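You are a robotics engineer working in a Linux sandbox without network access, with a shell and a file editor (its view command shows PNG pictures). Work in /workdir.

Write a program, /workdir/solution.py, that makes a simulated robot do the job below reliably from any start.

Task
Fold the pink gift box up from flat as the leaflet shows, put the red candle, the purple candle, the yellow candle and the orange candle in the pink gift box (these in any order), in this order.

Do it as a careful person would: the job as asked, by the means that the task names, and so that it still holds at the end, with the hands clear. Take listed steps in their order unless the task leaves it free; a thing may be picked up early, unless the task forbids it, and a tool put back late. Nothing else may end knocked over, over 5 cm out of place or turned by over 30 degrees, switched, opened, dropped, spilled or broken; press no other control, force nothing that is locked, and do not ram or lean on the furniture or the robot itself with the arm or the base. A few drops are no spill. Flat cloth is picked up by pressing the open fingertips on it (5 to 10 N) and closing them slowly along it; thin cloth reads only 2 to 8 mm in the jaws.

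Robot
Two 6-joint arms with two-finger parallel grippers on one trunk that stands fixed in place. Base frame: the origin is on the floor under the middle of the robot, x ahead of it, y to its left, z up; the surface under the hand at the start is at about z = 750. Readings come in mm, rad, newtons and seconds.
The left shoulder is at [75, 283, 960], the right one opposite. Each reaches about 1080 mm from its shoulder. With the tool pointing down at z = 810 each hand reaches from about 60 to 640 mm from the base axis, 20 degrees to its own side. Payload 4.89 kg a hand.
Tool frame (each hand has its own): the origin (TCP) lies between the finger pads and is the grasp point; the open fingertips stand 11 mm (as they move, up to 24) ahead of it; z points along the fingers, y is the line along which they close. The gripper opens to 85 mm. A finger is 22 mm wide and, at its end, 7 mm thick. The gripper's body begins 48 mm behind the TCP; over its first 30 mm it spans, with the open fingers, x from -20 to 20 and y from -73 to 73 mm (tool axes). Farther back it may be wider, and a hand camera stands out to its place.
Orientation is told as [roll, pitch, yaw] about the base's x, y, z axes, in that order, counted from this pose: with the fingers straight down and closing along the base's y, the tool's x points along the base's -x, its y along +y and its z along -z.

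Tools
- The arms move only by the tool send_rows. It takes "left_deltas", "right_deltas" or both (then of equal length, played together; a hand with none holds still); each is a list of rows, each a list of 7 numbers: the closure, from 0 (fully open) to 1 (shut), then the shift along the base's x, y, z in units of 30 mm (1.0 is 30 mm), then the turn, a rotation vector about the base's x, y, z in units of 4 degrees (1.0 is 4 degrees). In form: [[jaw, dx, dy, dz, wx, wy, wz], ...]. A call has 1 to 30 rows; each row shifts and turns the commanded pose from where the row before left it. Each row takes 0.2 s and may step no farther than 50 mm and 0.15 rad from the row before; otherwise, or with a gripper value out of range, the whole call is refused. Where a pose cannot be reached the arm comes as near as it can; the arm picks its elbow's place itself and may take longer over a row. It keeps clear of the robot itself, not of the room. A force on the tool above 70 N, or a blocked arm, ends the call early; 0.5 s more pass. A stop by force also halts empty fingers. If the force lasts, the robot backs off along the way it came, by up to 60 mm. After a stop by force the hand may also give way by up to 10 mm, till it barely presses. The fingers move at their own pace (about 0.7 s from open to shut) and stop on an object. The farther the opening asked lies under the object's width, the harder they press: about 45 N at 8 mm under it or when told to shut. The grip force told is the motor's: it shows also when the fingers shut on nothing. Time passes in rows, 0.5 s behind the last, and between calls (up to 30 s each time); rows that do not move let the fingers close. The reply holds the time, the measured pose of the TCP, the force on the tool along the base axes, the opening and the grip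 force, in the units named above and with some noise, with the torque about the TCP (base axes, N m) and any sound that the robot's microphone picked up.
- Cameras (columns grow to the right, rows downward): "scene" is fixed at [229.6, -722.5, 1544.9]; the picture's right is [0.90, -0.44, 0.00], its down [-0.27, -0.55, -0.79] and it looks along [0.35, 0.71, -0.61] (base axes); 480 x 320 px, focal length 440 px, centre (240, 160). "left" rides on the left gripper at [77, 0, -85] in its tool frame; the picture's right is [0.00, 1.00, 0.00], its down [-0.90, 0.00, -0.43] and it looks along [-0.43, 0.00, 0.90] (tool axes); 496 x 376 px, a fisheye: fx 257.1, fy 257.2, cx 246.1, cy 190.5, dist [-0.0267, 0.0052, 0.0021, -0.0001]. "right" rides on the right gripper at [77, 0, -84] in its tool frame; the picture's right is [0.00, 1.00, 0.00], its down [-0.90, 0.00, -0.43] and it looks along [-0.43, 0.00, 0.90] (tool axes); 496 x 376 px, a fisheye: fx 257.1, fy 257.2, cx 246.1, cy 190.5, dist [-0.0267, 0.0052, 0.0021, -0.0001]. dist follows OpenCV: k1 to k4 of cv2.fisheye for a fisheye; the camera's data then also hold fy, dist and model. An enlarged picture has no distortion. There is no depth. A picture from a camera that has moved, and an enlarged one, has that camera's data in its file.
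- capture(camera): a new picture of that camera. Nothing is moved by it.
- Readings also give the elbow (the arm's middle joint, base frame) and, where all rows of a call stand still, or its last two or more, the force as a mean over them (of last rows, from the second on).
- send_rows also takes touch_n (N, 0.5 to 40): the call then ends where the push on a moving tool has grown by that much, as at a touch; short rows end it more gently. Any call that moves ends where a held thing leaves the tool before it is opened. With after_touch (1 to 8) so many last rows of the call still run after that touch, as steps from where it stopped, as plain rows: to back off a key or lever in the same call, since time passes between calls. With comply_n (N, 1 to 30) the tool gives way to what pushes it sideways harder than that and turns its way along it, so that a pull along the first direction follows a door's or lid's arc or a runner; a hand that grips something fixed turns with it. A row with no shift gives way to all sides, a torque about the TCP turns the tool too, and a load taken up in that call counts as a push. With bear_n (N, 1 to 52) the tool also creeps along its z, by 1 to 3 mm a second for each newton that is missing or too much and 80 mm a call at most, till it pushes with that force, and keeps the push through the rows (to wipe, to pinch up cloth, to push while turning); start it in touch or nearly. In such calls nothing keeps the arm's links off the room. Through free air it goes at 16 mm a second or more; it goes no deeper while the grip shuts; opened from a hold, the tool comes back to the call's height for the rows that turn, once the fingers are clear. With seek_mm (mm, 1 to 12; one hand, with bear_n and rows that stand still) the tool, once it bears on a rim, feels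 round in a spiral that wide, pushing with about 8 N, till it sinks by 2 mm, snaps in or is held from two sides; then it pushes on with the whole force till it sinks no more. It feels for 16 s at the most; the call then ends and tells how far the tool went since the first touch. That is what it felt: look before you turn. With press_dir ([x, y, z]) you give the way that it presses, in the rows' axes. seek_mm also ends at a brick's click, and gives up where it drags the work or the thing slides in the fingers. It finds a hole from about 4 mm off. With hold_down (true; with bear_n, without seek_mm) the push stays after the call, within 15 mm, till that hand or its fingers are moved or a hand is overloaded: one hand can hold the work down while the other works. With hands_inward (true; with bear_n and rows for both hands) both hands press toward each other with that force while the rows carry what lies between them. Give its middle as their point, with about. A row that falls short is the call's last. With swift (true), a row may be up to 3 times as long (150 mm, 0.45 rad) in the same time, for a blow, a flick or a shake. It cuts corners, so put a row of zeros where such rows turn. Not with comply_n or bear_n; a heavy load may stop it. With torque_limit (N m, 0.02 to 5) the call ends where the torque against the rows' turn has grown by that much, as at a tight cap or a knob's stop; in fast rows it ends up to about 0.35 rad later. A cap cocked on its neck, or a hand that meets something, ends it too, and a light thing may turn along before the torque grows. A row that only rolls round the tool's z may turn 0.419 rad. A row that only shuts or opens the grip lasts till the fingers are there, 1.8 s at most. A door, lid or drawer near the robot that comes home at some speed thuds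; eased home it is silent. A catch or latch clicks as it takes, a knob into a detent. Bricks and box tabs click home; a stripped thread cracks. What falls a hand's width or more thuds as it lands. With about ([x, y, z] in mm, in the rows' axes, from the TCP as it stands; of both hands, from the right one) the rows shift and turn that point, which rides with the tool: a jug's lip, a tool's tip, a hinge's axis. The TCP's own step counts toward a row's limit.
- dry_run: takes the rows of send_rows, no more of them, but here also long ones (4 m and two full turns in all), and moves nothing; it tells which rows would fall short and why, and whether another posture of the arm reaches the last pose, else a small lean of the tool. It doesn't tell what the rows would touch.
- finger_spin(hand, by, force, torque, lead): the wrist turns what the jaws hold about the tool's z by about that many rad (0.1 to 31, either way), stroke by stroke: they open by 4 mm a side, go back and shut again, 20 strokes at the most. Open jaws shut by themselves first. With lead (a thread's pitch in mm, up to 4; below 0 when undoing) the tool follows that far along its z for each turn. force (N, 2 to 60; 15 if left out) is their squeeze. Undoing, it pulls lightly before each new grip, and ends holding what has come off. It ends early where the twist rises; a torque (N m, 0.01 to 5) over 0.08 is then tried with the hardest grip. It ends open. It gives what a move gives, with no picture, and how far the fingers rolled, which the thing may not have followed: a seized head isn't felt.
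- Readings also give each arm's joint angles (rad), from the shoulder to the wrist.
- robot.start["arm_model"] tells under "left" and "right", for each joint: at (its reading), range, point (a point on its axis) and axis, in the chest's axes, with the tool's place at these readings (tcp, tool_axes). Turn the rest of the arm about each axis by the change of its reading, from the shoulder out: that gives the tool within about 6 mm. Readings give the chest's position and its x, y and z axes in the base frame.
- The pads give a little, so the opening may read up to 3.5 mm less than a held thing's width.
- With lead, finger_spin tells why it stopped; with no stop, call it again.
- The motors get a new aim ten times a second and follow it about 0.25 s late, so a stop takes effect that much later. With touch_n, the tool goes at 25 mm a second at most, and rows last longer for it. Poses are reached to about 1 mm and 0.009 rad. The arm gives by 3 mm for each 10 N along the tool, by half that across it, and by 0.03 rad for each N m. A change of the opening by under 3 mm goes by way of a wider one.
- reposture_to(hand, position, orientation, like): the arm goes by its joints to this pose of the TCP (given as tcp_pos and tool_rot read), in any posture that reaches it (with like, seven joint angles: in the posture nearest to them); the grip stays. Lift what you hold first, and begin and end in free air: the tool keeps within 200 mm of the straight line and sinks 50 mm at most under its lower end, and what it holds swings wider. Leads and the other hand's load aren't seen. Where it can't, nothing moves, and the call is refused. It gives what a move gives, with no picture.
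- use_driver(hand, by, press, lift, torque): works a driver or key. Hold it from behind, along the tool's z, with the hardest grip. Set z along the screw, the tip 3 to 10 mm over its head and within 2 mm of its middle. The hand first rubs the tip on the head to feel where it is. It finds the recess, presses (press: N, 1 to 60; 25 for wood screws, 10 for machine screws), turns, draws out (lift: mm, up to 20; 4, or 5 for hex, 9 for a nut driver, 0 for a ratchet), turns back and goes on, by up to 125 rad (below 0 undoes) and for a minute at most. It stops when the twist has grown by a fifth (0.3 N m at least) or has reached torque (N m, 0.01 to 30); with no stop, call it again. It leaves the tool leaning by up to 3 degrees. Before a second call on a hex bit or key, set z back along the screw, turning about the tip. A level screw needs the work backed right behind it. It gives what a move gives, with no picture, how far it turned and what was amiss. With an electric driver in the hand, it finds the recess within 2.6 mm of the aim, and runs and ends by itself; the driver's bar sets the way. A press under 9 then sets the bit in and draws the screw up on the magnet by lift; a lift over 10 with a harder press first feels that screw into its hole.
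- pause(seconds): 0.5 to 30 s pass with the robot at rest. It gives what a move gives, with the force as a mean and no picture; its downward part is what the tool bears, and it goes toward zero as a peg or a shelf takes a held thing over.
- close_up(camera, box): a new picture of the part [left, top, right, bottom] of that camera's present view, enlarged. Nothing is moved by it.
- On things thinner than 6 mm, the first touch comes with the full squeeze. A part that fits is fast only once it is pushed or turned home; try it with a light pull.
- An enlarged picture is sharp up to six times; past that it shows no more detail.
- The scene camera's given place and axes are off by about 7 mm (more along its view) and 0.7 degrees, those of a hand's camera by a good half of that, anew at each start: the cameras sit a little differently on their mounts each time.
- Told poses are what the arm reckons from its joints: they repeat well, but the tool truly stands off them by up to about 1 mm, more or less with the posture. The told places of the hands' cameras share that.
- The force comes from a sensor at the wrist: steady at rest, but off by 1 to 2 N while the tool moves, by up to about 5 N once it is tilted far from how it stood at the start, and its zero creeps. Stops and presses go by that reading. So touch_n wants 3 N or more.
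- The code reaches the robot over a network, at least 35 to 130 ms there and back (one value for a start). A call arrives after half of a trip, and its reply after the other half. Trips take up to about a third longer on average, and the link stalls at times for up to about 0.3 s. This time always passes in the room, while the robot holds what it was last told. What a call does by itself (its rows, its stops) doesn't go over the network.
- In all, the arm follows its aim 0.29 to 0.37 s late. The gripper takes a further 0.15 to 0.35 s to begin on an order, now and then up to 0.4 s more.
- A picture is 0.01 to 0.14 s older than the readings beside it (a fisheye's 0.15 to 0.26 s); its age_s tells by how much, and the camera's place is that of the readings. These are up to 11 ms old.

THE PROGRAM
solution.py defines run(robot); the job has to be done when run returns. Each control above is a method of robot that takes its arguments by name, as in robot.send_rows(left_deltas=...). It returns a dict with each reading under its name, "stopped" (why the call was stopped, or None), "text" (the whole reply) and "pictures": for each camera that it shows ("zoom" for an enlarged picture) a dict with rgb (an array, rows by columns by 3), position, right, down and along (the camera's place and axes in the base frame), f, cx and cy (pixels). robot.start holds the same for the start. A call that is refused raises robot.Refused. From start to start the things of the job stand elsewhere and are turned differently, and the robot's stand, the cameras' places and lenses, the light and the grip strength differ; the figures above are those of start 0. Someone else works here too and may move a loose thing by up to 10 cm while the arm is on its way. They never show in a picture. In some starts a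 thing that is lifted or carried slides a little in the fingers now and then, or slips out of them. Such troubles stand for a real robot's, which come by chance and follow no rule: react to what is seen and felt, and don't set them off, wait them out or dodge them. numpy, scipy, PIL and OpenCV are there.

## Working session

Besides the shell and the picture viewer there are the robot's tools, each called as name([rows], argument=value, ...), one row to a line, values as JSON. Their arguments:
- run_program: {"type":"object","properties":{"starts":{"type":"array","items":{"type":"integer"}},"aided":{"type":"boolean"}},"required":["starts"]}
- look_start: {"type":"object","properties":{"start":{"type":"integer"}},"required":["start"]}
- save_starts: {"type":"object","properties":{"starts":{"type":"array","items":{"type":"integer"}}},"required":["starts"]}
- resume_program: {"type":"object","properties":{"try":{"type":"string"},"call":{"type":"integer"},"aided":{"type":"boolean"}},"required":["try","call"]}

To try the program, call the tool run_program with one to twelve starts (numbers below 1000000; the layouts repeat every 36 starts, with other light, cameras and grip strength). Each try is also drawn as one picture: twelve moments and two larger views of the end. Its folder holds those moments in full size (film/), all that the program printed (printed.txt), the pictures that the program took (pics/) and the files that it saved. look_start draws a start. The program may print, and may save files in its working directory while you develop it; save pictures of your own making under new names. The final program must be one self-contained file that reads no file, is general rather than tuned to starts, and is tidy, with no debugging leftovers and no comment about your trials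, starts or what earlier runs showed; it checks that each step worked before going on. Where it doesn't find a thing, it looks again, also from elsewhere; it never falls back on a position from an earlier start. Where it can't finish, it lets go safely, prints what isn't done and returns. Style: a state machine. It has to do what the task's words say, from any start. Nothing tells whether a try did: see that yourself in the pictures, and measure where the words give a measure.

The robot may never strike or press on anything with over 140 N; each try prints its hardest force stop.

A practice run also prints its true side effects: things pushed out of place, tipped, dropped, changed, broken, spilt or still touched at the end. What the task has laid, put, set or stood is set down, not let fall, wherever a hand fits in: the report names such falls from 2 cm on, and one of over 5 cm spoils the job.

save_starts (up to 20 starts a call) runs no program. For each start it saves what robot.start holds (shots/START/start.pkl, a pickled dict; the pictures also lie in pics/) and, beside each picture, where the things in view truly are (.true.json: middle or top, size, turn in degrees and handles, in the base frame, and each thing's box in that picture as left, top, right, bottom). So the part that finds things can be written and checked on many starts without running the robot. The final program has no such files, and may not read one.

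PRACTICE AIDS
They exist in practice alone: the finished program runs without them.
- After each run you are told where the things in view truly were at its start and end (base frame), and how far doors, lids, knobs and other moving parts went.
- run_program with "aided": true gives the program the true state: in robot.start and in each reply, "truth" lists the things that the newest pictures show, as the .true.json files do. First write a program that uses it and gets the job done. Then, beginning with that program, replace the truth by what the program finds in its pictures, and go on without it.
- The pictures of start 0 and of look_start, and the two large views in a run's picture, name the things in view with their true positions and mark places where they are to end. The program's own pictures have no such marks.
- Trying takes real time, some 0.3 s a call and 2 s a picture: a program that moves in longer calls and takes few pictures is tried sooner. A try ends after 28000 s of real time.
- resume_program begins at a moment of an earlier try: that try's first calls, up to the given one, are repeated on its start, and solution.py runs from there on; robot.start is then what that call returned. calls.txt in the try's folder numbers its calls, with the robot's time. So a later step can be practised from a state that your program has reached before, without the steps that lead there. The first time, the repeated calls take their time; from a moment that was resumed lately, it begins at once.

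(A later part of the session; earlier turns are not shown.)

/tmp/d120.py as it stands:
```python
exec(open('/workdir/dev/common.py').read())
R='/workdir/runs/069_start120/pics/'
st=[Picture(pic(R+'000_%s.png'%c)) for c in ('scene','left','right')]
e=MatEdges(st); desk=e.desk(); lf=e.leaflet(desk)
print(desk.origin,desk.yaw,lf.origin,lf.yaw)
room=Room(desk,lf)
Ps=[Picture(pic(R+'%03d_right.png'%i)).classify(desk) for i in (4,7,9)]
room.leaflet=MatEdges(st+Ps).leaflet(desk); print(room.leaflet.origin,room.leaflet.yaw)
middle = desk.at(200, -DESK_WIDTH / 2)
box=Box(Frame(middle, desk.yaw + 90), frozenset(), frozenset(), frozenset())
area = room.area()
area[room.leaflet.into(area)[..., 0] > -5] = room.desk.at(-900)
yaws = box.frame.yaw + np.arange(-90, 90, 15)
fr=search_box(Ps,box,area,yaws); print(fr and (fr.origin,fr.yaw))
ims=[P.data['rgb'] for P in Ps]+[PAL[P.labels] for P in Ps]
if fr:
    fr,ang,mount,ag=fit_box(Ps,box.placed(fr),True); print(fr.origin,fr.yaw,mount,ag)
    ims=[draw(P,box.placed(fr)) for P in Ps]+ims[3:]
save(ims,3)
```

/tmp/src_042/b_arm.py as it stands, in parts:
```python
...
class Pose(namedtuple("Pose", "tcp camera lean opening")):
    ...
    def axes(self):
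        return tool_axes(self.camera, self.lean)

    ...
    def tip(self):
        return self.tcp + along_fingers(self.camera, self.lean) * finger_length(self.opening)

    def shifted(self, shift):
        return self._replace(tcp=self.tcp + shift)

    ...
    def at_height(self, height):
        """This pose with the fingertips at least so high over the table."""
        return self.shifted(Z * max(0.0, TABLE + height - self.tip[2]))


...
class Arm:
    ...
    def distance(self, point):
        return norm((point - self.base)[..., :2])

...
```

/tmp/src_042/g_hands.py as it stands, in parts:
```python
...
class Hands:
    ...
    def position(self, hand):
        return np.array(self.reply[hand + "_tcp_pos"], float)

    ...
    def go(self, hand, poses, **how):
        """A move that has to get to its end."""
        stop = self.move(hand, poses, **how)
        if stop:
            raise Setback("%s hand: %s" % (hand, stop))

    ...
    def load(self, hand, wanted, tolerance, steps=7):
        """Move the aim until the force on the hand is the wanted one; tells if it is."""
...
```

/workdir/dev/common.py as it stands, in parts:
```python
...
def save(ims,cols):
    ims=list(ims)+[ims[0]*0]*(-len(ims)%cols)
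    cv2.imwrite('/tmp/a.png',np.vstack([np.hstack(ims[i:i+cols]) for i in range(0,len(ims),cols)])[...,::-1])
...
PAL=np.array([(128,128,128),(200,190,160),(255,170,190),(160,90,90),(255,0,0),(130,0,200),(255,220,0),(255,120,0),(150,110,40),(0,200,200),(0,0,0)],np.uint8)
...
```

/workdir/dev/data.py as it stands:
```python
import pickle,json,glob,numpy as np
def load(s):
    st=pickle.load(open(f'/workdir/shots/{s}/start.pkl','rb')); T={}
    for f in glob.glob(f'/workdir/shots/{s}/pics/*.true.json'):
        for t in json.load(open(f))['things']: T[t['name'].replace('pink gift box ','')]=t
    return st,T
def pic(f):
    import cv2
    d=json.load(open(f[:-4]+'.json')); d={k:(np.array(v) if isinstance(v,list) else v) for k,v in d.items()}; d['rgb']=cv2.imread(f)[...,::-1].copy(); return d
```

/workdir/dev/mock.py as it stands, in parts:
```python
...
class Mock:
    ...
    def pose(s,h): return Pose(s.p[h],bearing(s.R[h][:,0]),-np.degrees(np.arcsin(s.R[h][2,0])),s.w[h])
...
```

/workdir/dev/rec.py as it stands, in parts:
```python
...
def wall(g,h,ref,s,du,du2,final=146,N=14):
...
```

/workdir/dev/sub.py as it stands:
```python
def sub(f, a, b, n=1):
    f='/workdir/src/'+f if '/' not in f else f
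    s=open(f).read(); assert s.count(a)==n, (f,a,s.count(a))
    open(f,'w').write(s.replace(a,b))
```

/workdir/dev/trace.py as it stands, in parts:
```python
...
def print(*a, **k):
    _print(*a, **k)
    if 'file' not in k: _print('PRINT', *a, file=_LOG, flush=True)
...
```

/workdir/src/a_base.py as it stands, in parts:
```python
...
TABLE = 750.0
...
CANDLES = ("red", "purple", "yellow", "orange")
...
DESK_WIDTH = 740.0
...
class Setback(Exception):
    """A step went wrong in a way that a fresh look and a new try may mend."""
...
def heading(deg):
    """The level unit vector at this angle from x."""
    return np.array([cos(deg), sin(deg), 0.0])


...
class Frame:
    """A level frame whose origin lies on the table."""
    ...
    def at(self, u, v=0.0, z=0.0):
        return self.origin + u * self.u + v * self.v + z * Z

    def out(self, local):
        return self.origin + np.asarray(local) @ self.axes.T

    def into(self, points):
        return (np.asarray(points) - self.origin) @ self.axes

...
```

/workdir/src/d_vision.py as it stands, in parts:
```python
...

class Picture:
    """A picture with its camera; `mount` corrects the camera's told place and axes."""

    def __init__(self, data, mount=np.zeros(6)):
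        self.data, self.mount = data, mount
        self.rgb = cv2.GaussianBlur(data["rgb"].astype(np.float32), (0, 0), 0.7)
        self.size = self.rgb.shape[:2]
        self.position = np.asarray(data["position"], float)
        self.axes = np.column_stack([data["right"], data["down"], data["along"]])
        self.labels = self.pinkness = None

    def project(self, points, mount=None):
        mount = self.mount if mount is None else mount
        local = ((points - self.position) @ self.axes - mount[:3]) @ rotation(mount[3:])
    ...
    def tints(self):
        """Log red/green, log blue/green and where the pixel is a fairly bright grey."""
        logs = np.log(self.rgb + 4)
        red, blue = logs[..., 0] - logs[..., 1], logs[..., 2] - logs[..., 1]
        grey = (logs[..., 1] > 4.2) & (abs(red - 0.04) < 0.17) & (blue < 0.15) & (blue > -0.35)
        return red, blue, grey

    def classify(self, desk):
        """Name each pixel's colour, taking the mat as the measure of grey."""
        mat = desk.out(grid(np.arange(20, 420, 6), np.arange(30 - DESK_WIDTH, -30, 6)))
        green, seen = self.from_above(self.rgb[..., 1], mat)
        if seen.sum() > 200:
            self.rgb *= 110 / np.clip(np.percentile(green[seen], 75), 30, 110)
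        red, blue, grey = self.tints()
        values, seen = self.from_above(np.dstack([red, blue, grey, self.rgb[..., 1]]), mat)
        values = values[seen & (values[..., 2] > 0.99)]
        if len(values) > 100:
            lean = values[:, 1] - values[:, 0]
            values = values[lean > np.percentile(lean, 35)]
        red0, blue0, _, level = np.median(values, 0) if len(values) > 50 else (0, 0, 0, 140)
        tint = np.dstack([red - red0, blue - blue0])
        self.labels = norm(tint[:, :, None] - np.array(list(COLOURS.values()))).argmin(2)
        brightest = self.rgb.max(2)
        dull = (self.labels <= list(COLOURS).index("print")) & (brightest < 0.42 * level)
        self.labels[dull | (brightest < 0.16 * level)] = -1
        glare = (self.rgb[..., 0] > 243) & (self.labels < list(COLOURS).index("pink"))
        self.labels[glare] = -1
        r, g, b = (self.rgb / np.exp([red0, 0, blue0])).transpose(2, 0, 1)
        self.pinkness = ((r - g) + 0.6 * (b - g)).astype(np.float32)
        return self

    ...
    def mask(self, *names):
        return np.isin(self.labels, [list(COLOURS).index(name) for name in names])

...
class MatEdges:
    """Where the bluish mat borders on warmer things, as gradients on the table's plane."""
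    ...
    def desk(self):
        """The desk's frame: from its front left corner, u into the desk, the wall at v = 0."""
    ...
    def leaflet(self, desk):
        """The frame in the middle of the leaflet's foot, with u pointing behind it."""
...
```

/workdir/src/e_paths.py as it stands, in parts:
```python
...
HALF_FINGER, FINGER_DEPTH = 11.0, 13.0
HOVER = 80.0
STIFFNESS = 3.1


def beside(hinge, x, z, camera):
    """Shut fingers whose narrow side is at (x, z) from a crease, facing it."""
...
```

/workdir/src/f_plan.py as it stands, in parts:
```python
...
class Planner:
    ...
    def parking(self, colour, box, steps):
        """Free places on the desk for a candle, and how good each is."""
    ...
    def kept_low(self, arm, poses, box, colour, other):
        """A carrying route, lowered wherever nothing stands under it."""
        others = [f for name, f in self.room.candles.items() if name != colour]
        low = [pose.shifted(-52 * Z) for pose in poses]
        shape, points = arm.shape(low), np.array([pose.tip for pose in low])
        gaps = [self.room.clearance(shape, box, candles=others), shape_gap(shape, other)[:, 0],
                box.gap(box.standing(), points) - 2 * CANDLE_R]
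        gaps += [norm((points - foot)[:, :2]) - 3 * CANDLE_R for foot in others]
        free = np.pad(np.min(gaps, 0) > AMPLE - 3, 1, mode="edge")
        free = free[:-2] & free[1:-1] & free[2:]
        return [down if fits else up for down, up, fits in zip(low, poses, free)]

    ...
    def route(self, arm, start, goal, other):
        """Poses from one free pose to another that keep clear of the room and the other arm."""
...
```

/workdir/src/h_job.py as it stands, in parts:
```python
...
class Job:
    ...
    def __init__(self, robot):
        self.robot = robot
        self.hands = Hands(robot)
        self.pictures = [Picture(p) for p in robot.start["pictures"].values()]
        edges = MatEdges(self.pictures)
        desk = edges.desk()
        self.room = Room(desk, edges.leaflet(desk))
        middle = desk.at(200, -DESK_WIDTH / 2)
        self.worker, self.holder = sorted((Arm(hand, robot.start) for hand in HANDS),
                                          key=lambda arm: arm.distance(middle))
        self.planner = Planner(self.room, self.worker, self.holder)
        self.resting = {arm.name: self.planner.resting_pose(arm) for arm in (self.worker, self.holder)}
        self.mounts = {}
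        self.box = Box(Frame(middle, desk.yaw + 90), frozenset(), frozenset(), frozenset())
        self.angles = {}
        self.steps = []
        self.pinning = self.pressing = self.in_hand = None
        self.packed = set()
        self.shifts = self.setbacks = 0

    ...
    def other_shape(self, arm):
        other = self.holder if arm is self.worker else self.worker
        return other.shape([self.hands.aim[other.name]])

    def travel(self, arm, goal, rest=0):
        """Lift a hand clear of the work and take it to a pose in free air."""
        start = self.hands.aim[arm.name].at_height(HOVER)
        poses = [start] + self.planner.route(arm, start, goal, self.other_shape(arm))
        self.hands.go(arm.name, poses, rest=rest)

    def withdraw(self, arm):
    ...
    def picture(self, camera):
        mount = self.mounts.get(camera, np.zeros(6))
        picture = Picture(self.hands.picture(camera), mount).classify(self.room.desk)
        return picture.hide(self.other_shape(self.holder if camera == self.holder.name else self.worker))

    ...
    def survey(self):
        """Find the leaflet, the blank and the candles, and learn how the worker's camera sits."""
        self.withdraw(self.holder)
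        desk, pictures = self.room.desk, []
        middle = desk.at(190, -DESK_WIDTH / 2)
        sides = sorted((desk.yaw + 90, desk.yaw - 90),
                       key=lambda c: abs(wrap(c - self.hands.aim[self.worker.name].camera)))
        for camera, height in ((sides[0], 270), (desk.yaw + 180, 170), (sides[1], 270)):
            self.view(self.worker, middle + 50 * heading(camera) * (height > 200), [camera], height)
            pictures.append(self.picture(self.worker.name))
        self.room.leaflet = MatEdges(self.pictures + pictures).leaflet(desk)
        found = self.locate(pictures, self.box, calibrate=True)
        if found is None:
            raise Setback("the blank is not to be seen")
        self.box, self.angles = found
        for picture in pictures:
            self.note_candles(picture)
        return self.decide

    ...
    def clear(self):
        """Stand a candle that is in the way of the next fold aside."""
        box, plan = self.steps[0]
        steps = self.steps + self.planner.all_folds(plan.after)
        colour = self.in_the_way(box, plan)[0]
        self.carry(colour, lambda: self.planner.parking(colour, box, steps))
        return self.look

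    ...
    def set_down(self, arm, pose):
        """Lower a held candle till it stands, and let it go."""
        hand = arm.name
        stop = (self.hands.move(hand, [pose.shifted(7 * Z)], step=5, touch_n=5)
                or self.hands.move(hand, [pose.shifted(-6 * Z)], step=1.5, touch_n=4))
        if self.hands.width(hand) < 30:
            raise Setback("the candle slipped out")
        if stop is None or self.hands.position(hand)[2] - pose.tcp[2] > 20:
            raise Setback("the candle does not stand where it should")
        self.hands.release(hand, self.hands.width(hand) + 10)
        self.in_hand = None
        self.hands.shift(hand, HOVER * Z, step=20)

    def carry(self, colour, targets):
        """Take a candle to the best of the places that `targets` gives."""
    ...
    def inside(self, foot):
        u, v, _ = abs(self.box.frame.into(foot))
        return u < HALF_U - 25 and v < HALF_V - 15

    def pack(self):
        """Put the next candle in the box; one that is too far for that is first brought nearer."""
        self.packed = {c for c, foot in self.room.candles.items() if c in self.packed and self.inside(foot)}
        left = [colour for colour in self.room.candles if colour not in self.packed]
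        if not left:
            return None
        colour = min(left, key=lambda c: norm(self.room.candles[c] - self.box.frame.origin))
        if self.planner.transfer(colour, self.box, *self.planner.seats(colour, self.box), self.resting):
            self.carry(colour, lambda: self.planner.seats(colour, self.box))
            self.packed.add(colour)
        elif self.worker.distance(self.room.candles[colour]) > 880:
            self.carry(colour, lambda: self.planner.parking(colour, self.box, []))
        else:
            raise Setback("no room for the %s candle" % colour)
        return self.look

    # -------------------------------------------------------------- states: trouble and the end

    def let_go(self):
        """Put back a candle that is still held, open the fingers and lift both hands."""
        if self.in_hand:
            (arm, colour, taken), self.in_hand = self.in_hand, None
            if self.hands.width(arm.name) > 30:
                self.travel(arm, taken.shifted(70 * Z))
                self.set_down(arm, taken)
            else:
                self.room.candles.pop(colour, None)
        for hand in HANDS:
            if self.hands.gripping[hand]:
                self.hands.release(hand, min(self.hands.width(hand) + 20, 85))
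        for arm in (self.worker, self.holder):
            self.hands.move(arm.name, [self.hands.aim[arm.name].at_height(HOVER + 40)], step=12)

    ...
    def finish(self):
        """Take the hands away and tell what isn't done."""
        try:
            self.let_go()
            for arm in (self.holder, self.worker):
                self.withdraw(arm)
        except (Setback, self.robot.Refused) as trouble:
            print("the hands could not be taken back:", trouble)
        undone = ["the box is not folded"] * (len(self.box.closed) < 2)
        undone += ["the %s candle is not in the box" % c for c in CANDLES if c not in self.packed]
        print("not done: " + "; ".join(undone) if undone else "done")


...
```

View /tmp/a.png

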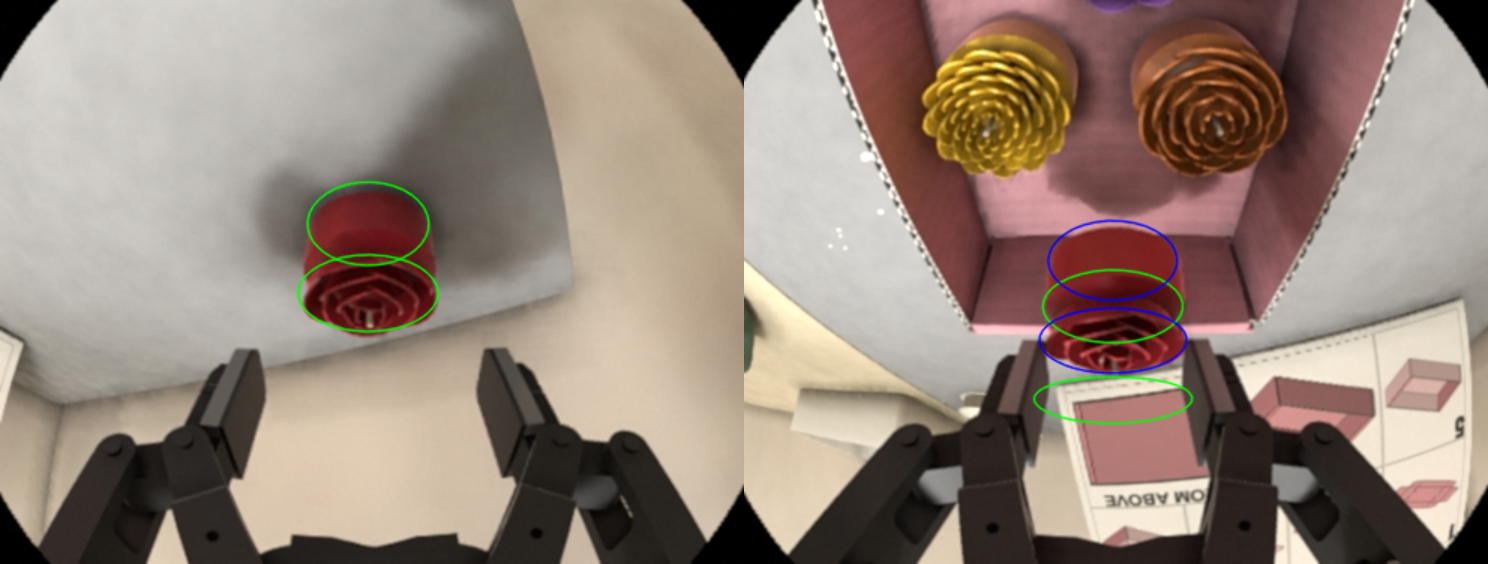

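```bash
cd /workdir; cat > /tmp/ed1.py <<'E'
exec(open('/workdir/dev/sub.py').read())
sub('d_vision.py','''class Picture:
    """A picture with its camera; `mount` corrects the camera's told place and axes."""

    def __init__(self, data, mount=np.zeros(6)):
        self.data, self.mount = data, mount
''','''def colour_cast(data):
    """Roughly how a camera tints grey, from a wide view of the room with its warm paint."""
    logs = np.log(data["rgb"] + 4.0)
    logs = logs[logs[..., 1] > np.percentile(logs[..., 1], 40)]
    return np.median(logs - logs[:, 1:2], 0) - (0.06, 0, -0.09)


class Picture:
    """A picture with its camera; `mount` corrects the camera's told place and axes."""

    def __init__(self, data, cast=np.zeros(3), mount=np.zeros(6)):
        self.data, self.cast, self.mount = data, cast, mount
''')
sub('d_vision.py','''        logs = np.log(self.rgb + 4)
        red, blue = logs[..., 0] - logs[..., 1], logs[..., 2] - logs[..., 1]
        grey = (logs[..., 1] > 4.2) & (abs(red - 0.04) < 0.17) & (blue < 0.15) & (blue > -0.35)
        return red, blue, grey
''','''        logs = np.log(self.rgb + 4) - self.cast
        red, blue = logs[..., 0] - logs[..., 1], logs[..., 2] - logs[..., 1]
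        bright = logs[..., 1] > min(4.2, np.percentile(logs[..., 1], 75) - 0.8)
        return red, blue, bright & (abs(red - 0.04) < 0.17) & (blue < 0.15) & (blue > -0.35)
''')
sub('d_vision.py','(self.rgb / np.exp([red0, 0, blue0]))','(self.rgb / np.exp(self.cast + (red0, 0, blue0)))')
sub('h_job.py','''        self.pictures = [Picture(p) for p in robot.start["pictures"].values()]
''','''        self.casts = {camera: colour_cast(data) for camera, data in robot.start["pictures"].items()}
        self.pictures = [Picture(robot.start["pictures"][camera], cast) for camera, cast in self.casts.items()]
''')
sub('h_job.py','Picture(self.hands.picture(camera), mount)','Picture(self.hands.picture(camera), self.casts[camera], mount)')
E
python /tmp/ed1.py
cat > /tmp/c4.py <<'E'
exec(open('/workdir/dev/common.py').read())
D=pickle.load(open('/workdir/dev/rooms.pkl','rb'))
S=sorted(int(x) for x in os.listdir('/workdir/shots'))[int(sys.argv[1])::2]
old={(o[0],o[1]):o[2:4] for o in pickle.load(open('/tmp/c1.pkl','rb'))}
E=[];C=[]
for s in S:
    st,T=load(s); d0=Frame(*D[s%36][:2]); l0=Frame(*D[s%36][2:])
    Ps=[Picture(d,colour_cast(d)) for d in st['pictures'].values()]
    for cam,P in zip(st['pictures'],Ps):
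        if (s,cam) in old: C.append(P.cast[[0,2]]-old[s,cam])
        if abs(P.cast).max()>0.11: print(s,cam,'cast',np.round(P.cast*100))
    e=MatEdges(Ps); d=e.desk(); l=e.leaflet(d)
    r=(*d0.into(d.origin)[:2],d.yaw-d0.yaw,*l0.into(l.origin)[:2],l.yaw-l0.yaw); E.append(r)
    if max(abs(r[0]),abs(r[1]))>20 or abs(r[2])>2 or abs(r[3])>25 or abs(r[4])>40 or abs(r[5])>5: print(s,s%36,np.array(r),flush=True)
print('std',np.std(E,0),'max',np.abs(E).max(0)); C=np.array(C)*100; print('cast err',np.nanmin(C,0),np.nanmedian(C,0),np.nanmax(C,0))
E
(OMP_NUM_THREADS=1 python /tmp/c4.py 0 > /tmp/o0 & OMP_NUM_THREADS=1 python /tmp/c4.py 1 > /tmp/o1; wait; cat /tmp/o0 /tmp/o1)
```

```text
1000 28 [   0.     0.     0.    22.5 -113.3    1. ]
1012 4 [  4.9   4.4  -1.  -37.  -15.9  12. ]
1014 6 [  5.    0.    0.   10.  -95.2   0. ]
1020 12 [  0.   -5.    0.    5.9 132.4  -3. ]
1030 22 [ 10.   10.    0.    7.3 -14.9   9. ]
1048 4 [ -5.3  -5.5  -1.  -45.9 -18.5  12. ]
1056 12 [  0.   -5.    0.  -10.1 115.5  -2. ]
1066 22 [  5.    5.    0.  -15.1 -29.1   9. ]
1080 0 [ 10.  -10.    0.   42.2  44.4 -14. ]
1084 4 [-10.1   4.6  -1.  -58.3 -16.9  15. ]
1090 10 [   5.    10.     0.     9.4 -132.9   -1. ]
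1092 12 [  0.    0.    0.    0.1 120.1  -2. ]
std [ 5.2  5.5  0.4 13.5 36.7  3.7] max [ 16.5  15.5   1.   58.3 132.9  15. ]
cast err [-2.  -5.9] [ 0.4 -0.1] [1.8 8.7]
19 right cast [-1.  0. 11.]
1011 right cast [-3.  0. 12.]
1019 11 [-15.    5.    0.  -33.4  20.3   8. ]
std [5.5 4.7 0.2 8.5 7.6 1.7] max [20.  15.6  1.  33.4 26.8  8. ]
cast err [-6.2 -6. ] [0.4 0.3] [1.8 9.2]
```

```bash
cd /workdir; sed -i "s/^st=\[Picture(pic(R+'000_%s.png'%c)) for c in ('scene','left','right')\]/st=[Picture(pic(R+'000_%s.png'%c),colour_cast(pic(R+'000_%s.png'%c))) for c in ('scene','left','right')]/; s/Picture(pic(R+'%03d_right.png'%i))/Picture(pic(R+'%03d_right.png'%i),st[2].cast)/" /tmp/d120.py; OMP_NUM_THREADS=1 python /tmp/d120.py
cat > /tmp/c5.py <<'E'
exec(open('/workdir/dev/common.py').read())
S=sorted(int(x) for x in os.listdir('/workdir/shots')); out=[]
for s in S:
    st,T=load(s)
    for cam,d in st['pictures'].items():
        g=d['rgb'][...,1].astype(np.float32); b=cv2.GaussianBlur(g,(0,0),2)
        gr=np.hypot(cv2.Sobel(b,-1,1,0),cv2.Sobel(b,-1,0,1)); flat=(gr<6)&(g>90)&(g<240)
        noise=(g-b)[flat].std()
        g1=cv2.GaussianBlur(g,(0,0),.6); e1=np.hypot(cv2.Sobel(g1,-1,1,0),cv2.Sobel(g1,-1,0,1)); top=gr>np.percentile(gr,99)
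        sharp=np.percentile(e1[top],80)/np.percentile(gr[top],80)
        sat=(d['rgb'][...,0]>250).mean()
        out.append((s,cam,np.median(g[g>50]),noise,sharp,sat))
for cam in ('scene','left','right'):
    A=np.array([o[2:] for o in out if o[1]==cam]); ss=np.array([o[0] for o in out if o[1]==cam])
    for k,n in enumerate(('level','noise','sharp','sat')):
        o=np.argsort(A[:,k]); print(cam,n,np.round(np.percentile(A[:,k],[0,2,10,50,90,98,100]),2).tolist(),ss[o[:3]],ss[o[-3:]])
E
python /tmp/c5.py
```

```text
[859.1  88.4 750. ] -45.0 [ 944.  -526.8  750. ] -45.0
[ 947.5 -523.3  750. ] -45.0
(array([ 778.2, -337.9,  750. ]), 81.0)
[ 777.  -336.3  750. ] 80.87804492474716 [ 1.6 -2.9  2.2  0.2  0.1 -0.2] 439
scene level [128.0, 133.4, 144.0, 156.0, 170.5, 180.1, 252.0] [  32 1026 1017] [1024 1045 1007]
scene noise [1.2, 1.62, 2.02, 2.68, 3.4, 4.47, 5.81] [   4 1019   14] [1013   31 1007]
scene sharp [1.99, 2.03, 2.09, 2.28, 2.49, 2.66, 2.67] [1029 1038 1053] [1072 1046 1037]
scene sat [0.0, 0.0, 0.0, 0.0, 0.03, 0.05, 0.65] [14 16 19] [1053 1045 1007]
left level [125.0, 131.1, 138.5, 154.0, 172.5, 185.2, 196.0] [1056 1038 1062] [1050 1008 1002]
left noise [1.11, 1.22, 1.4, 1.98, 2.63, 2.88, 3.12] [1000 1084   29] [  10 1054    0]
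left sharp [1.62, 1.64, 1.73, 1.95, 2.16, 2.24, 2.27] [1080 1046 1051] [1076   25 1004]
left sat [0.0, 0.0, 0.0, 0.0, 0.07, 0.11, 0.15] [ 2  4 12] [1002 1036 1050]
right level [94.0, 131.0, 141.5, 160.0, 175.5, 191.3, 209.0] [  14 1081 1057] [1000   33 1008]
right noise [0.89, 1.31, 1.49, 1.89, 2.67, 2.91, 3.08] [  14 1057 1022] [  27   28 1073]
right sharp [1.61, 1.64, 1.71, 1.95, 2.17, 2.25, 2.32] [1067 1004 1050] [   2 1096    3]
right sat [0.0, 0.0, 0.0, 0.0, 0.05, 0.1, 0.1] [0 1 2] [1071 1003 1008]
```

View /tmp/a.png

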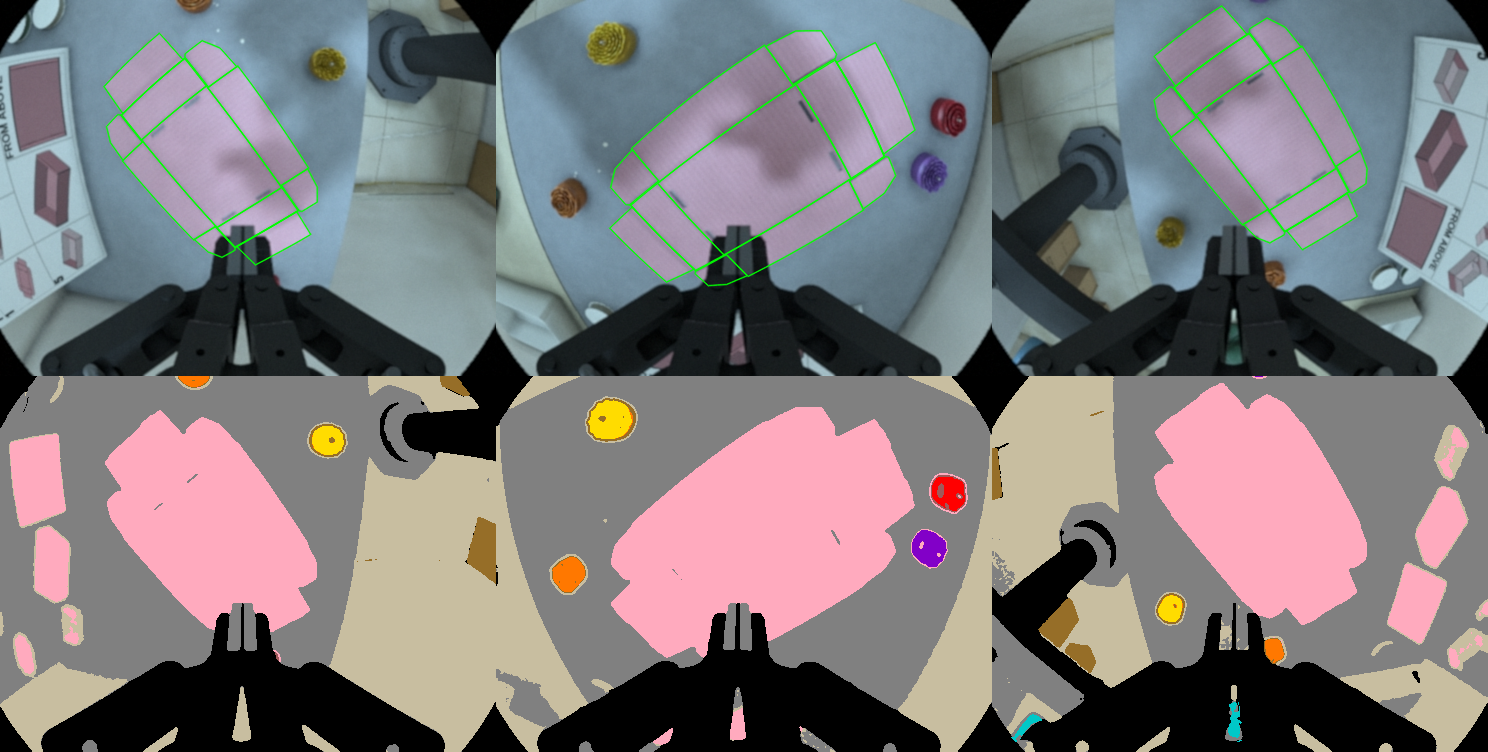

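```bash
cd /workdir; cat > /tmp/c6.py <<'E'
exec(open('/workdir/dev/common.py').read())
D=pickle.load(open('/workdir/dev/rooms.pkl','rb'))
ims=[];lab=[]
for s,cam in ((1007,'scene'),(14,'right'),(1008,'right')):
    d=load(s)[0]['pictures'][cam]; P=Picture(d,colour_cast(d)).classify(Frame(*D[s%36][:2]))
    ims.append(cv2.resize(d['rgb'],(400,300))); lab.append(cv2.resize(PAL[P.labels],(400,300),interpolation=0))
save(ims+lab,3)
E
python /tmp/c6.py
```

```text
(no output)
```

View /tmp/a.png

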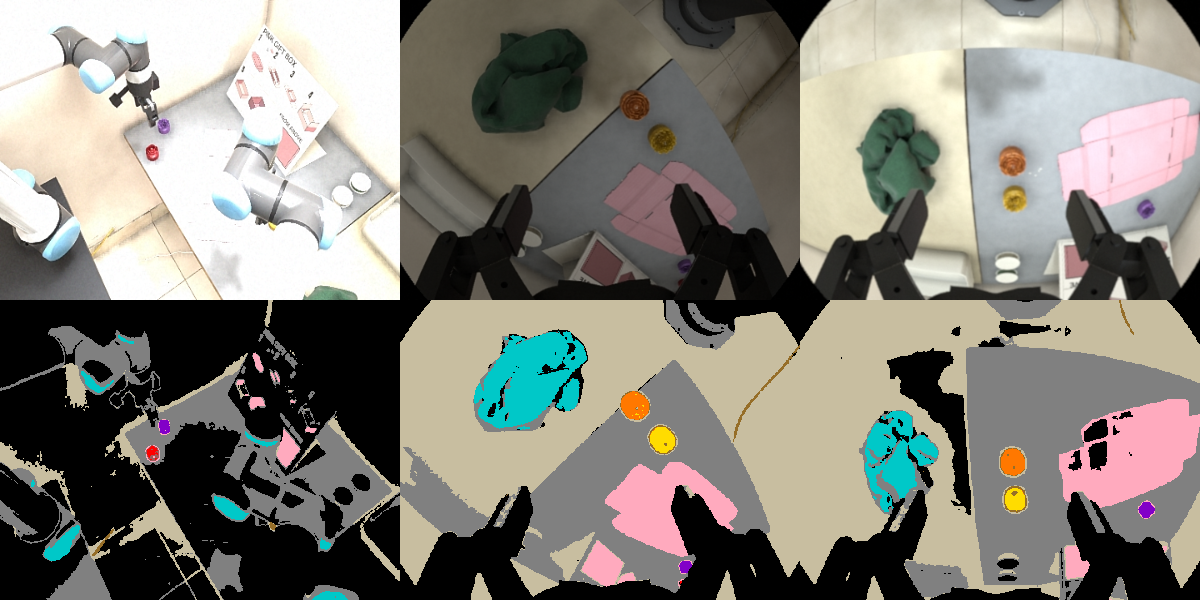

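```bash
cd /workdir; cat > /tmp/ed2.py <<'E'
exec(open('/workdir/dev/sub.py').read())
sub('e_paths.py','''HOVER = 80.0
''','''HOVER = 80.0
# A candle may slide down by SLIDE in the fingers; it is carried so that it then still clears a wall.
SLIDE = 27.0
CARRY = 56.0 + SLIDE
''')
sub('f_plan.py','low = [pose.shifted(-52 * Z) for pose in poses]','low = [pose.shifted((SLIDE - CARRY) * Z) for pose in poses]')
sub('h_job.py','self.hands.position(hand)[2] - pose.tcp[2] > 20:','self.hands.position(hand)[2] - pose.tcp[2] > SLIDE:')
sub('h_job.py','''        start = self.hands.aim[arm.name]
        poses = [start.shifted(70 * Z)]
        poses += self.planner.route(arm, poses[0], goal.shifted(70 * Z), self.other_shape(arm))
''','''        poses = [self.hands.aim[arm.name].shifted(CARRY * Z)]
        poses += self.planner.route(arm, poses[0], goal.shifted(CARRY * Z), self.other_shape(arm))
''')
sub('h_job.py','''            self.packed.add(colour)
        elif self.worker.distance(self.room.candles[colour]) > 880:
            self.carry(colour, lambda: self.planner.parking(colour, self.box, []))
        else:
            raise Setback("no room for the %s candle" % colour)
''','''            self.packed.add(colour)
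        elif self.inside(self.room.candles[colour]):
            self.packed.add(colour)
        elif self.worker.distance(self.room.candles[colour]) > 880:
            self.carry(colour, lambda: self.planner.parking(colour, self.box, []))
        else:
            self.packed.clear()
            raise Setback("no room for the %s candle, so the others are set anew" % colour)
''')
sub('h_job.py','''                self.travel(arm, taken.shifted(70 * Z))
''','''                over = taken.shifted(CARRY * Z)
                self.hands.go(arm.name, [self.hands.aim[arm.name].at_height(over.tip[2] - TABLE)], step=20)
                self.travel(arm, over)
''')
sub('h_job.py','''        undone += ["the %s candle is not in the box" % c for c in CANDLES if c not in self.packed]
''','''        undone += ["the %s candle is not in the box" % c for c in CANDLES
                   if undone[:1] == ["the box is not folded"] or not self.inside(self.room.candles.get(c, 0 * X))]
''')
E
python /tmp/ed2.py; grep -n "packed" src/h_job.py
```

```text
37:        self.packed = set()
485:        self.packed.discard(colour)
504:        self.packed = {c for c, foot in self.room.candles.items() if c in self.packed and self.inside(foot)}
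505:        left = [colour for colour in self.room.candles if colour not in self.packed]
511:            self.packed.add(colour)
513:            self.packed.add(colour)
517:            self.packed.clear()
```

```bash
cd /workdir; cat > /tmp/ed3.py <<'E'
exec(open('/workdir/dev/sub.py').read())
sub('h_job.py','''        undone += ["the %s candle is not in the box" % c for c in CANDLES
                   if undone[:1] == ["the box is not folded"] or not self.inside(self.room.candles.get(c, 0 * X))]
''','''        inside = [colour for colour, foot in self.room.candles.items() if self.inside(foot)]
        undone += ["the %s candle is not in the box" % c for c in CANDLES if c not in inside]
''')
sub('h_job.py','''        middle = desk.at(190, -DESK_WIDTH / 2)
''','''        elsewhere = 45 * heading(135 * self.setbacks) * (self.setbacks > 0)
        middle = desk.at(190, -DESK_WIDTH / 2) + elsewhere
''')
E
python /tmp/ed3.py; cat dev/build.sh; grep -n "Picture(" dev/*.py | grep -v "^dev/e[0-9]\|final_v\|lib0" ; awk 'length>112' src/*.py; (OMP_NUM_THREADS=1 python dev/mock.py 10 12 > /tmp/o0 2>&1 & OMP_NUM_THREADS=1 python dev/mock.py 4 25 > /tmp/o1 2>&1; wait; cat /tmp/o0 /tmp/o1)
```

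```text
#!/bin/bash
cd /workdir
if [ "$1" = final ]; then cat src/*.py > solution.py; else cat src/*.py dev/trace.py $@ > solution.py; fi
python -c "import ast;ast.parse(open('solution.py').read())" && wc -l solution.py
dev/mock.py:44:        P=Picture(d); im=np.zeros_like(d['rgb']); im[:]=(175,160,140)
done
10 pwpwpefDpefkkkkk t539 calls 192 pics 35 real 41 room 10@survey
done
12 pwDpwpefDpefkkkkk t546 calls 199 pics 37 real 41 
done
4 LpwDpwpefDpefkkkkk t574 calls 208 pics 38 real 41 room 7@survey
done
25 pwpwpefDpefkkkkk t531 calls 191 pics 35 real 39 
```

```bash
cd /workdir; cat > /tmp/c7.py <<'E'
exec(open('/workdir/dev/common.py').read())
D=pickle.load(open('/workdir/dev/rooms.pkl','rb'))
runs=sorted(r for r in os.listdir('/workdir/runs') if r[:3] in('058','069') and '120' not in r)[int(sys.argv[1])::2]
for r in runs:
    s=int(r.split('start')[1]); desk=Frame(*D[s%36][:2]); row=[]
    casts={c:colour_cast(pic('/workdir/runs/%s/pics/000_%s.png'%(r,c))) for c in ('left','right','scene')}
    for f in sorted(glob.glob('/workdir/runs/%s/pics/*.png'%r))[3:]:
        d=pic(f); c=f.split('_')[-1][:-4]
        a=Picture(d).classify(desk); b=Picture(d,casts[c]).classify(desk)
        row.append(((a.mask('pink')!=b.mask('pink')).sum(),os.path.basename(f)))
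    print(r,sorted(row)[-2:])
E
(OMP_NUM_THREADS=1 python /tmp/c7.py 0 > /tmp/o0 & OMP_NUM_THREADS=1 python /tmp/c7.py 1 > /tmp/o1; wait; cat /tmp/o0 /tmp/o1 | sed 's/np.int64//g')
```

```text
058_start100 [((7), '127_left.png'), ((28), '080_left.png')]
058_start102 [((3), '100_right.png'), ((12), '173_right.png')]
058_start104 [((6), '054_right.png'), ((6), '294_right.png')]
058_start106 [((19), '015_left.png'), ((28), '331_left.png')]
058_start108 [((11), '038_left.png'), ((24), '105_left.png')]
058_start110 [((4), '168_right.png'), ((6), '083_right.png')]
069_start112 [((9), '312_right.png'), ((27), '315_right.png')]
069_start114 [((17), '122_left.png'), ((23), '133_left.png')]
069_start116 [((5), '288_right.png'), ((5), '338_right.png')]
069_start118 [((66), '009_left.png'), ((101), '162_left.png')]
069_start121 [((2), '009_right.png'), ((2), '022_right.png')]
069_start123 [((25), '165_left.png'), ((26), '240_left.png')]
058_start101 [((2), '176_right.png'), ((2), '239_right.png')]
058_start103 [((88), '059_left.png'), ((200), '048_left.png')]
058_start105 [((4), '015_right.png'), ((5), '085_right.png')]
058_start107 [((11), '290_left.png'), ((14), '102_left.png')]
058_start109 [((8), '012_right.png'), ((8), '290_right.png')]
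058_start111 [((16), '109_left.png'), ((32), '007_left.png')]
069_start113 [((5), '028_left.png'), ((16), '107_left.png')]
069_start115 [((8), '102_right.png'), ((13), '053_right.png')]
069_start117 [((5), '007_left.png'), ((12), '093_left.png')]
069_start119 [((4), '114_right.png'), ((4), '142_right.png')]
069_start122 [((4), '074_right.png'), ((7), '053_right.png')]
```

```bash
cd /workdir; dev/build.sh final; cp solution.py dev/final_v3.py
```

```text
1787 solution.py
```

run_program(starts=[124,125,126,127,128,129,130,131,132,133,134,135], aided=false)

```text
start 124: the program ran to its end; ended at 706 s after 268 calls; force stops 0; side effects: none; picture: runs/075_start124/film.png
truly, at the start (base frame, mm): pink gift box middle [694.0, 287.0, 751.0], turned 75.0 degrees; red candle middle [578.0, 568.0, 769.0], turned -18.0 degrees; pink gift box inside top [690.0, 288.0, 753.0], turned 75.0 degrees; purple candle middle [775.0, 550.0, 769.0], turned -4.0 degrees; yellow candle middle [562.0, 48.0, 769.0], turned -29.0 degrees; orange candle middle [796.0, -17.0, 769.0], turned 137.0 degrees; pink gift box left inner wall middle [647.0, 109.0, 751.0], turned to 0.0 degrees (shut 90.0, open 0.0); pink gift box left wall top middle [655.0, 137.0, 751.0], turned to 0.0 degrees (shut 90.0, open 0.0); pink gift box right back ear middle [636.0, 431.0, 751.0], turned to 0.0 degrees (shut 90.0, open 0.0); pink gift box left back ear middle [573.0, 190.0, 751.0], turned to 0.0 degrees (shut 90.0, open 0.0); pink gift box left outer wall middle [662.0, 166.0, 751.0], turned to 0.0 degrees (shut 90.0, open 0.0); pink gift box back wall middle [603.0, 311.0, 751.0], turned to 0.0 degrees (shut 90.0, open 0.0); pink gift box left front ear middle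 [751.0, 144.0, 751.0], turned to 0.0 degrees (shut 90.0, open 0.0); pink gift box right outer wall middle [725.0, 408.0, 751.0], turned to 0.0 degrees (shut 90.0, open 0.0); pink gift box right wall top middle [733.0, 437.0, 751.0], turned to 0.0 degrees (shut 90.0, open 0.0); green t-shirt middle [709.0, -274.0, 781.0], its own corners (two of the hem, then the upper outer ends) [[681.0, -308.0, 752.0], [692.0, -250.0, 751.0], [677.0, -188.0, 751.0], [746.0, -322.0, 751.0]], the middle of its top edge [729.0, -210.0, 769.0], 20% lying open
truly, at the end (base frame, mm): pink gift box middle [653.0, 275.0, 751.0], turned -144.0 degrees; red candle middle [699.0, 309.0, 772.0], turned -63.0 degrees; pink gift box inside top [655.0, 272.0, 753.0], turned -144.0 degrees; purple candle middle [633.0, 303.0, 772.0], turned 0.0 degrees; yellow candle middle [671.0, 250.0, 772.0], turned -29.0 degrees; orange candle middle [606.0, 242.0, 772.0], turned -178.0 degrees; pink gift box right wall top middle [576.0, 219.0, 805.0], turned to 88.6 degrees (shut 90.0, open 0.0); pink gift box right front ear middle [553.0, 251.0, 779.0], turned to 89.5 degrees (shut 90.0, open 0.0); pink gift box right outer wall middle [573.0, 218.0, 778.0], turned to 89.4 degrees (shut 90.0, open 0.0); pink gift box right inner wall middle [579.0, 222.0, 779.0], turned to 90.6 degrees (shut 90.0, open 0.0); pink gift box front wall middle [613.0, 331.0, 778.0], turned to 86.1 degrees (shut 90.0, open 0.0)
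truly, parts that move: pink gift box left inner wall turns from 90 (shut) to 0 (open) degrees: 0 at the start, 0 to 107.9 on the way, 91.5 at the end; pink gift box left wall top turns from 90 (shut) to 0 (open) degrees: 0 at the start, 0 to 99.2 on the way, 87.7 at the end; pink gift box right back ear turns from 90 (shut) to 0 (open) degrees: 0 at the start, -45 to 142.6 on the way, 89.6 at the end; pink gift box left back ear turns from 90 (shut) to 0 (open) degrees: 0 at the start, -45 to 144.1 on the way, 89.6 at the end; pink gift box left outer wall turns from 90 (shut) to 0 (open) degrees: 0 at the start, 0 to 90.3 on the way, 89.4 at the end; pink gift box back wall turns from 90 (shut) to 0 (open) degrees: 0 at the start, 0 to 150.9 on the way, 89 at the end; pink gift box left front ear turns from 90 (shut) to 0 (open) degrees: 0 at the start, -32 to 144.8 on the way, 89.5 at the end; pink gift box right outer wall turns from 90 (shut) to 0 (open) degrees: 0 at the start, 0 to 89.9 on the way, 89.4 at the end
done

start 125: the program ran to its end; ended at 724 s after 286 calls; force stops 0; side effects: none; picture: runs/075_start125/film.png
truly, at the start (base frame, mm): pink gift box middle [773.0, -295.0, 751.0], turned -119.0 degrees; red candle middle [1094.0, -236.0, 769.0], turned -105.0 degrees; pink gift box inside top [776.0, -297.0, 753.0], turned -119.0 degrees; purple candle middle [1018.0, -278.0, 769.0], turned -136.0 degrees; yellow candle middle [576.0, -356.0, 769.0], turned -132.0 degrees; orange candle middle [572.0, -626.0, 769.0], turned -33.0 degrees; pink gift box right inner wall middle [684.0, -456.0, 751.0], turned to 0.0 degrees (shut 90.0, open 0.0); pink gift box right wall top middle [698.0, -430.0, 751.0], turned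 to 0.0 degrees (shut 90.0, open 0.0); pink gift box right front ear middle [632.0, -360.0, 751.0], turned to 0.0 degrees (shut 90.0, open 0.0); pink gift box right outer wall middle [713.0, -404.0, 751.0], turned to 0.0 degrees (shut 90.0, open 0.0); pink gift box right back ear middle [793.0, -448.0, 751.0], turned to 0.0 degrees (shut 90.0, open 0.0); green t-shirt middle [414.0, -731.0, 781.0], its own corners (two of the hem, then the upper outer ends) [[370.0, -735.0, 752.0], [419.0, -701.0, 751.0], [452.0, -647.0, 751.0], [406.0, -790.0, 751.0]], the middle of its top edge [473.0, -699.0, 769.0], 20% lying open; pink gift box front wall middle [691.0, -250.0, 751.0], turned to 0.0 degrees (shut 90.0, open 0.0); pink gift box back wall middle [854.0, -340.0, 751.0], turned to 0.0 degrees (shut 90.0, open 0.0); pink gift box left front ear middle [752.0, -141.0, 751.0], turned to 0.0 degrees (shut 90.0, open 0.0); cream ribbon reel middle [805.0, -790.0, 760.0], turned -135.0 degrees
truly, at the end (base frame, mm): pink gift box middle [759.0, -270.0, 751.0], turned 142.0 degrees; red candle middle [802.0, -302.0, 772.0], turned -162.0 degrees; pink gift box inside top [757.0, -274.0, 753.0], turned 142.0 degrees; purple candle middle [741.0, -295.0, 772.0], turned 150.0 degrees; yellow candle middle [779.0, -245.0, 772.0], turned -87.0 degrees; orange candle middle [712.0, -239.0, 772.0], turned -33.0 degrees; green t-shirt middle [414.0, -731.0, 781.0], its own corners (two of the hem, then the upper outer ends) [[370.0, -735.0, 752.0], [419.0, -701.0, 751.0], [452.0, -647.0, 751.0], [406.0, -790.0, 751.0]], the middle of its top edge [473.0, -699.0, 769.0], 20% lying open
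truly, parts that move: pink gift box right inner wall turns from 90 (shut) to 0 (open) degrees: 0 at the start, 0 to 108.4 on the way, 91.3 at the end; pink gift box right wall top turns from 90 (shut) to 0 (open) degrees: 0 at the start, 0 to 98.6 on the way, 87.9 at the end; pink gift box right front ear turns from 90 (shut) to 0 (open) degrees: 0 at the start, -43.8 to 144.9 on the way, 89.6 at the end; pink gift box right outer wall turns from 90 (shut) to 0 (open) degrees: 0 at the start, 0 to 90.5 on the way, 89.4 at the end; pink gift box right back ear turns from 90 (shut) to 0 (open) degrees: 0 at the start, -27.9 to 140.4 on the way, 89.5 at the end; pink gift box front wall turns from 90 (shut) to 0 (open) degrees: 0 at the start, 0 to 150.6 on the way, 89.3 at the end; pink gift box back wall turns from 90 (shut) to 0 (open) degrees: 0 at the start, 0 to 146.7 on the way, 86 at the end; pink gift box left front ear turns from 90 (shut) to 0 (open) degrees: 0 at the start, -43.8 to 147.7 on the way, 89.6 at the end
done

start 126: the program ran to its end; ended at 868 s after 325 calls; force stops 0; side effects: none; picture: runs/075_start126/film.png
truly, at the start (base frame, mm): pink gift box middle [720.0, 367.0, 751.0], turned 88.0 degrees; red candle middle [575.0, 497.0, 769.0], turned 51.0 degrees; pink gift box inside top [716.0, 367.0, 753.0], turned 88.0 degrees; purple candle middle [645.0, 599.0, 769.0], turned -143.0 degrees; yellow candle middle [524.0, 25.0, 769.0], turned 133.0 degrees; orange candle middle [614.0, 174.0, 769.0], turned -152.0 degrees; pink gift box left back ear middle [623.0, 247.0, 751.0], turned to 0.0 degrees (shut 90.0, open 0.0); pink gift box back wall middle [627.0, 371.0, 751.0], turned to 0.0 degrees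 (shut 90.0, open 0.0); pink gift box right back ear middle [633.0, 495.0, 751.0], turned to 0.0 degrees (shut 90.0, open 0.0); pink gift box left inner wall middle [712.0, 183.0, 751.0], turned to 0.0 degrees (shut 90.0, open 0.0); green t-shirt middle [659.0, -224.0, 781.0], its own corners (two of the hem, then the upper outer ends) [[631.0, -258.0, 752.0], [642.0, -200.0, 751.0], [627.0, -138.0, 751.0], [696.0, -272.0, 751.0]], the middle of its top edge [679.0, -160.0, 769.0], 20% lying open; pink gift box left wall top middle [713.0, 213.0, 751.0], turned to 0.0 degrees (shut 90.0, open 0.0); pink gift box left outer wall middle [715.0, 242.0, 751.0], turned to 0.0 degrees (shut 90.0, open 0.0)
truly, at the end (base frame, mm): pink gift box middle [617.0, 296.0, 751.0], turned -180.0 degrees; red candle middle [617.0, 264.0, 772.0], turned -39.0 degrees; pink gift box inside top [617.0, 292.0, 753.0], turned -180.0 degrees; purple candle middle [673.0, 297.0, 772.0], turned 157.0 degrees; yellow candle middle [562.0, 296.0, 772.0], turned 163.0 degrees; orange candle middle [616.0, 327.0, 772.0], turned 118.0 degrees; pink gift box right wall top middle [522.0, 296.0, 805.0], turned to 89.7 degrees (shut 90.0, open 0.0); pink gift box right outer wall middle [519.0, 296.0, 778.0], turned to 89.4 degrees (shut 90.0, open 0.0); pink gift box right inner wall middle [526.0, 296.0, 778.0], turned to 89.6 degrees (shut 90.0, open 0.0); pink gift box back wall middle [617.0, 230.0, 778.0], turned to 89.5 degrees (shut 90.0, open 0.0); pink gift box front wall middle [617.0, 365.0, 778.0], turned to 86.1 degrees (shut 90.0, open 0.0)
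truly, parts that move: pink gift box left back ear turns from 90 (shut) to 0 (open) degrees: 0 at the start, -39 to 145 on the way, 89.6 at the end; pink gift box back wall turns from 90 (shut) to 0 (open) degrees: 0 at the start, 0 to 149.4 on the way, 89.5 at the end; pink gift box right back ear turns from 90 (shut) to 0 (open) degrees: 0 at the start, -39 to 145.2 on the way, 89.6 at the end; pink gift box left inner wall turns from 90 (shut) to 0 (open) degrees: 0 at the start, 0 to 108.2 on the way, 86.3 at the end; pink gift box left wall top turns from 90 (shut) to 0 (open) degrees: 0 at the start, 0 to 99.2 on the way, 92.9 at the end; pink gift box left outer wall turns from 90 (shut) to 0 (open) degrees: 0 at the start, 0 to 90.5 on the way, 89.5 at the end; pink gift box front wall turns from 90 (shut) to 0 (open) degrees: 0 at the start, 0 to 146.7 on the way, 86.1 at the end; pink gift box right outer wall turns from 90 (shut) to 0 (open) degrees: 0 at the start, 0 to 90.2 on the way, 89.4 at the end
done

start 127: the program ran to its end; ended at 706 s after 268 calls; force stops 0; side effects: none; picture: runs/075_start127/film.png
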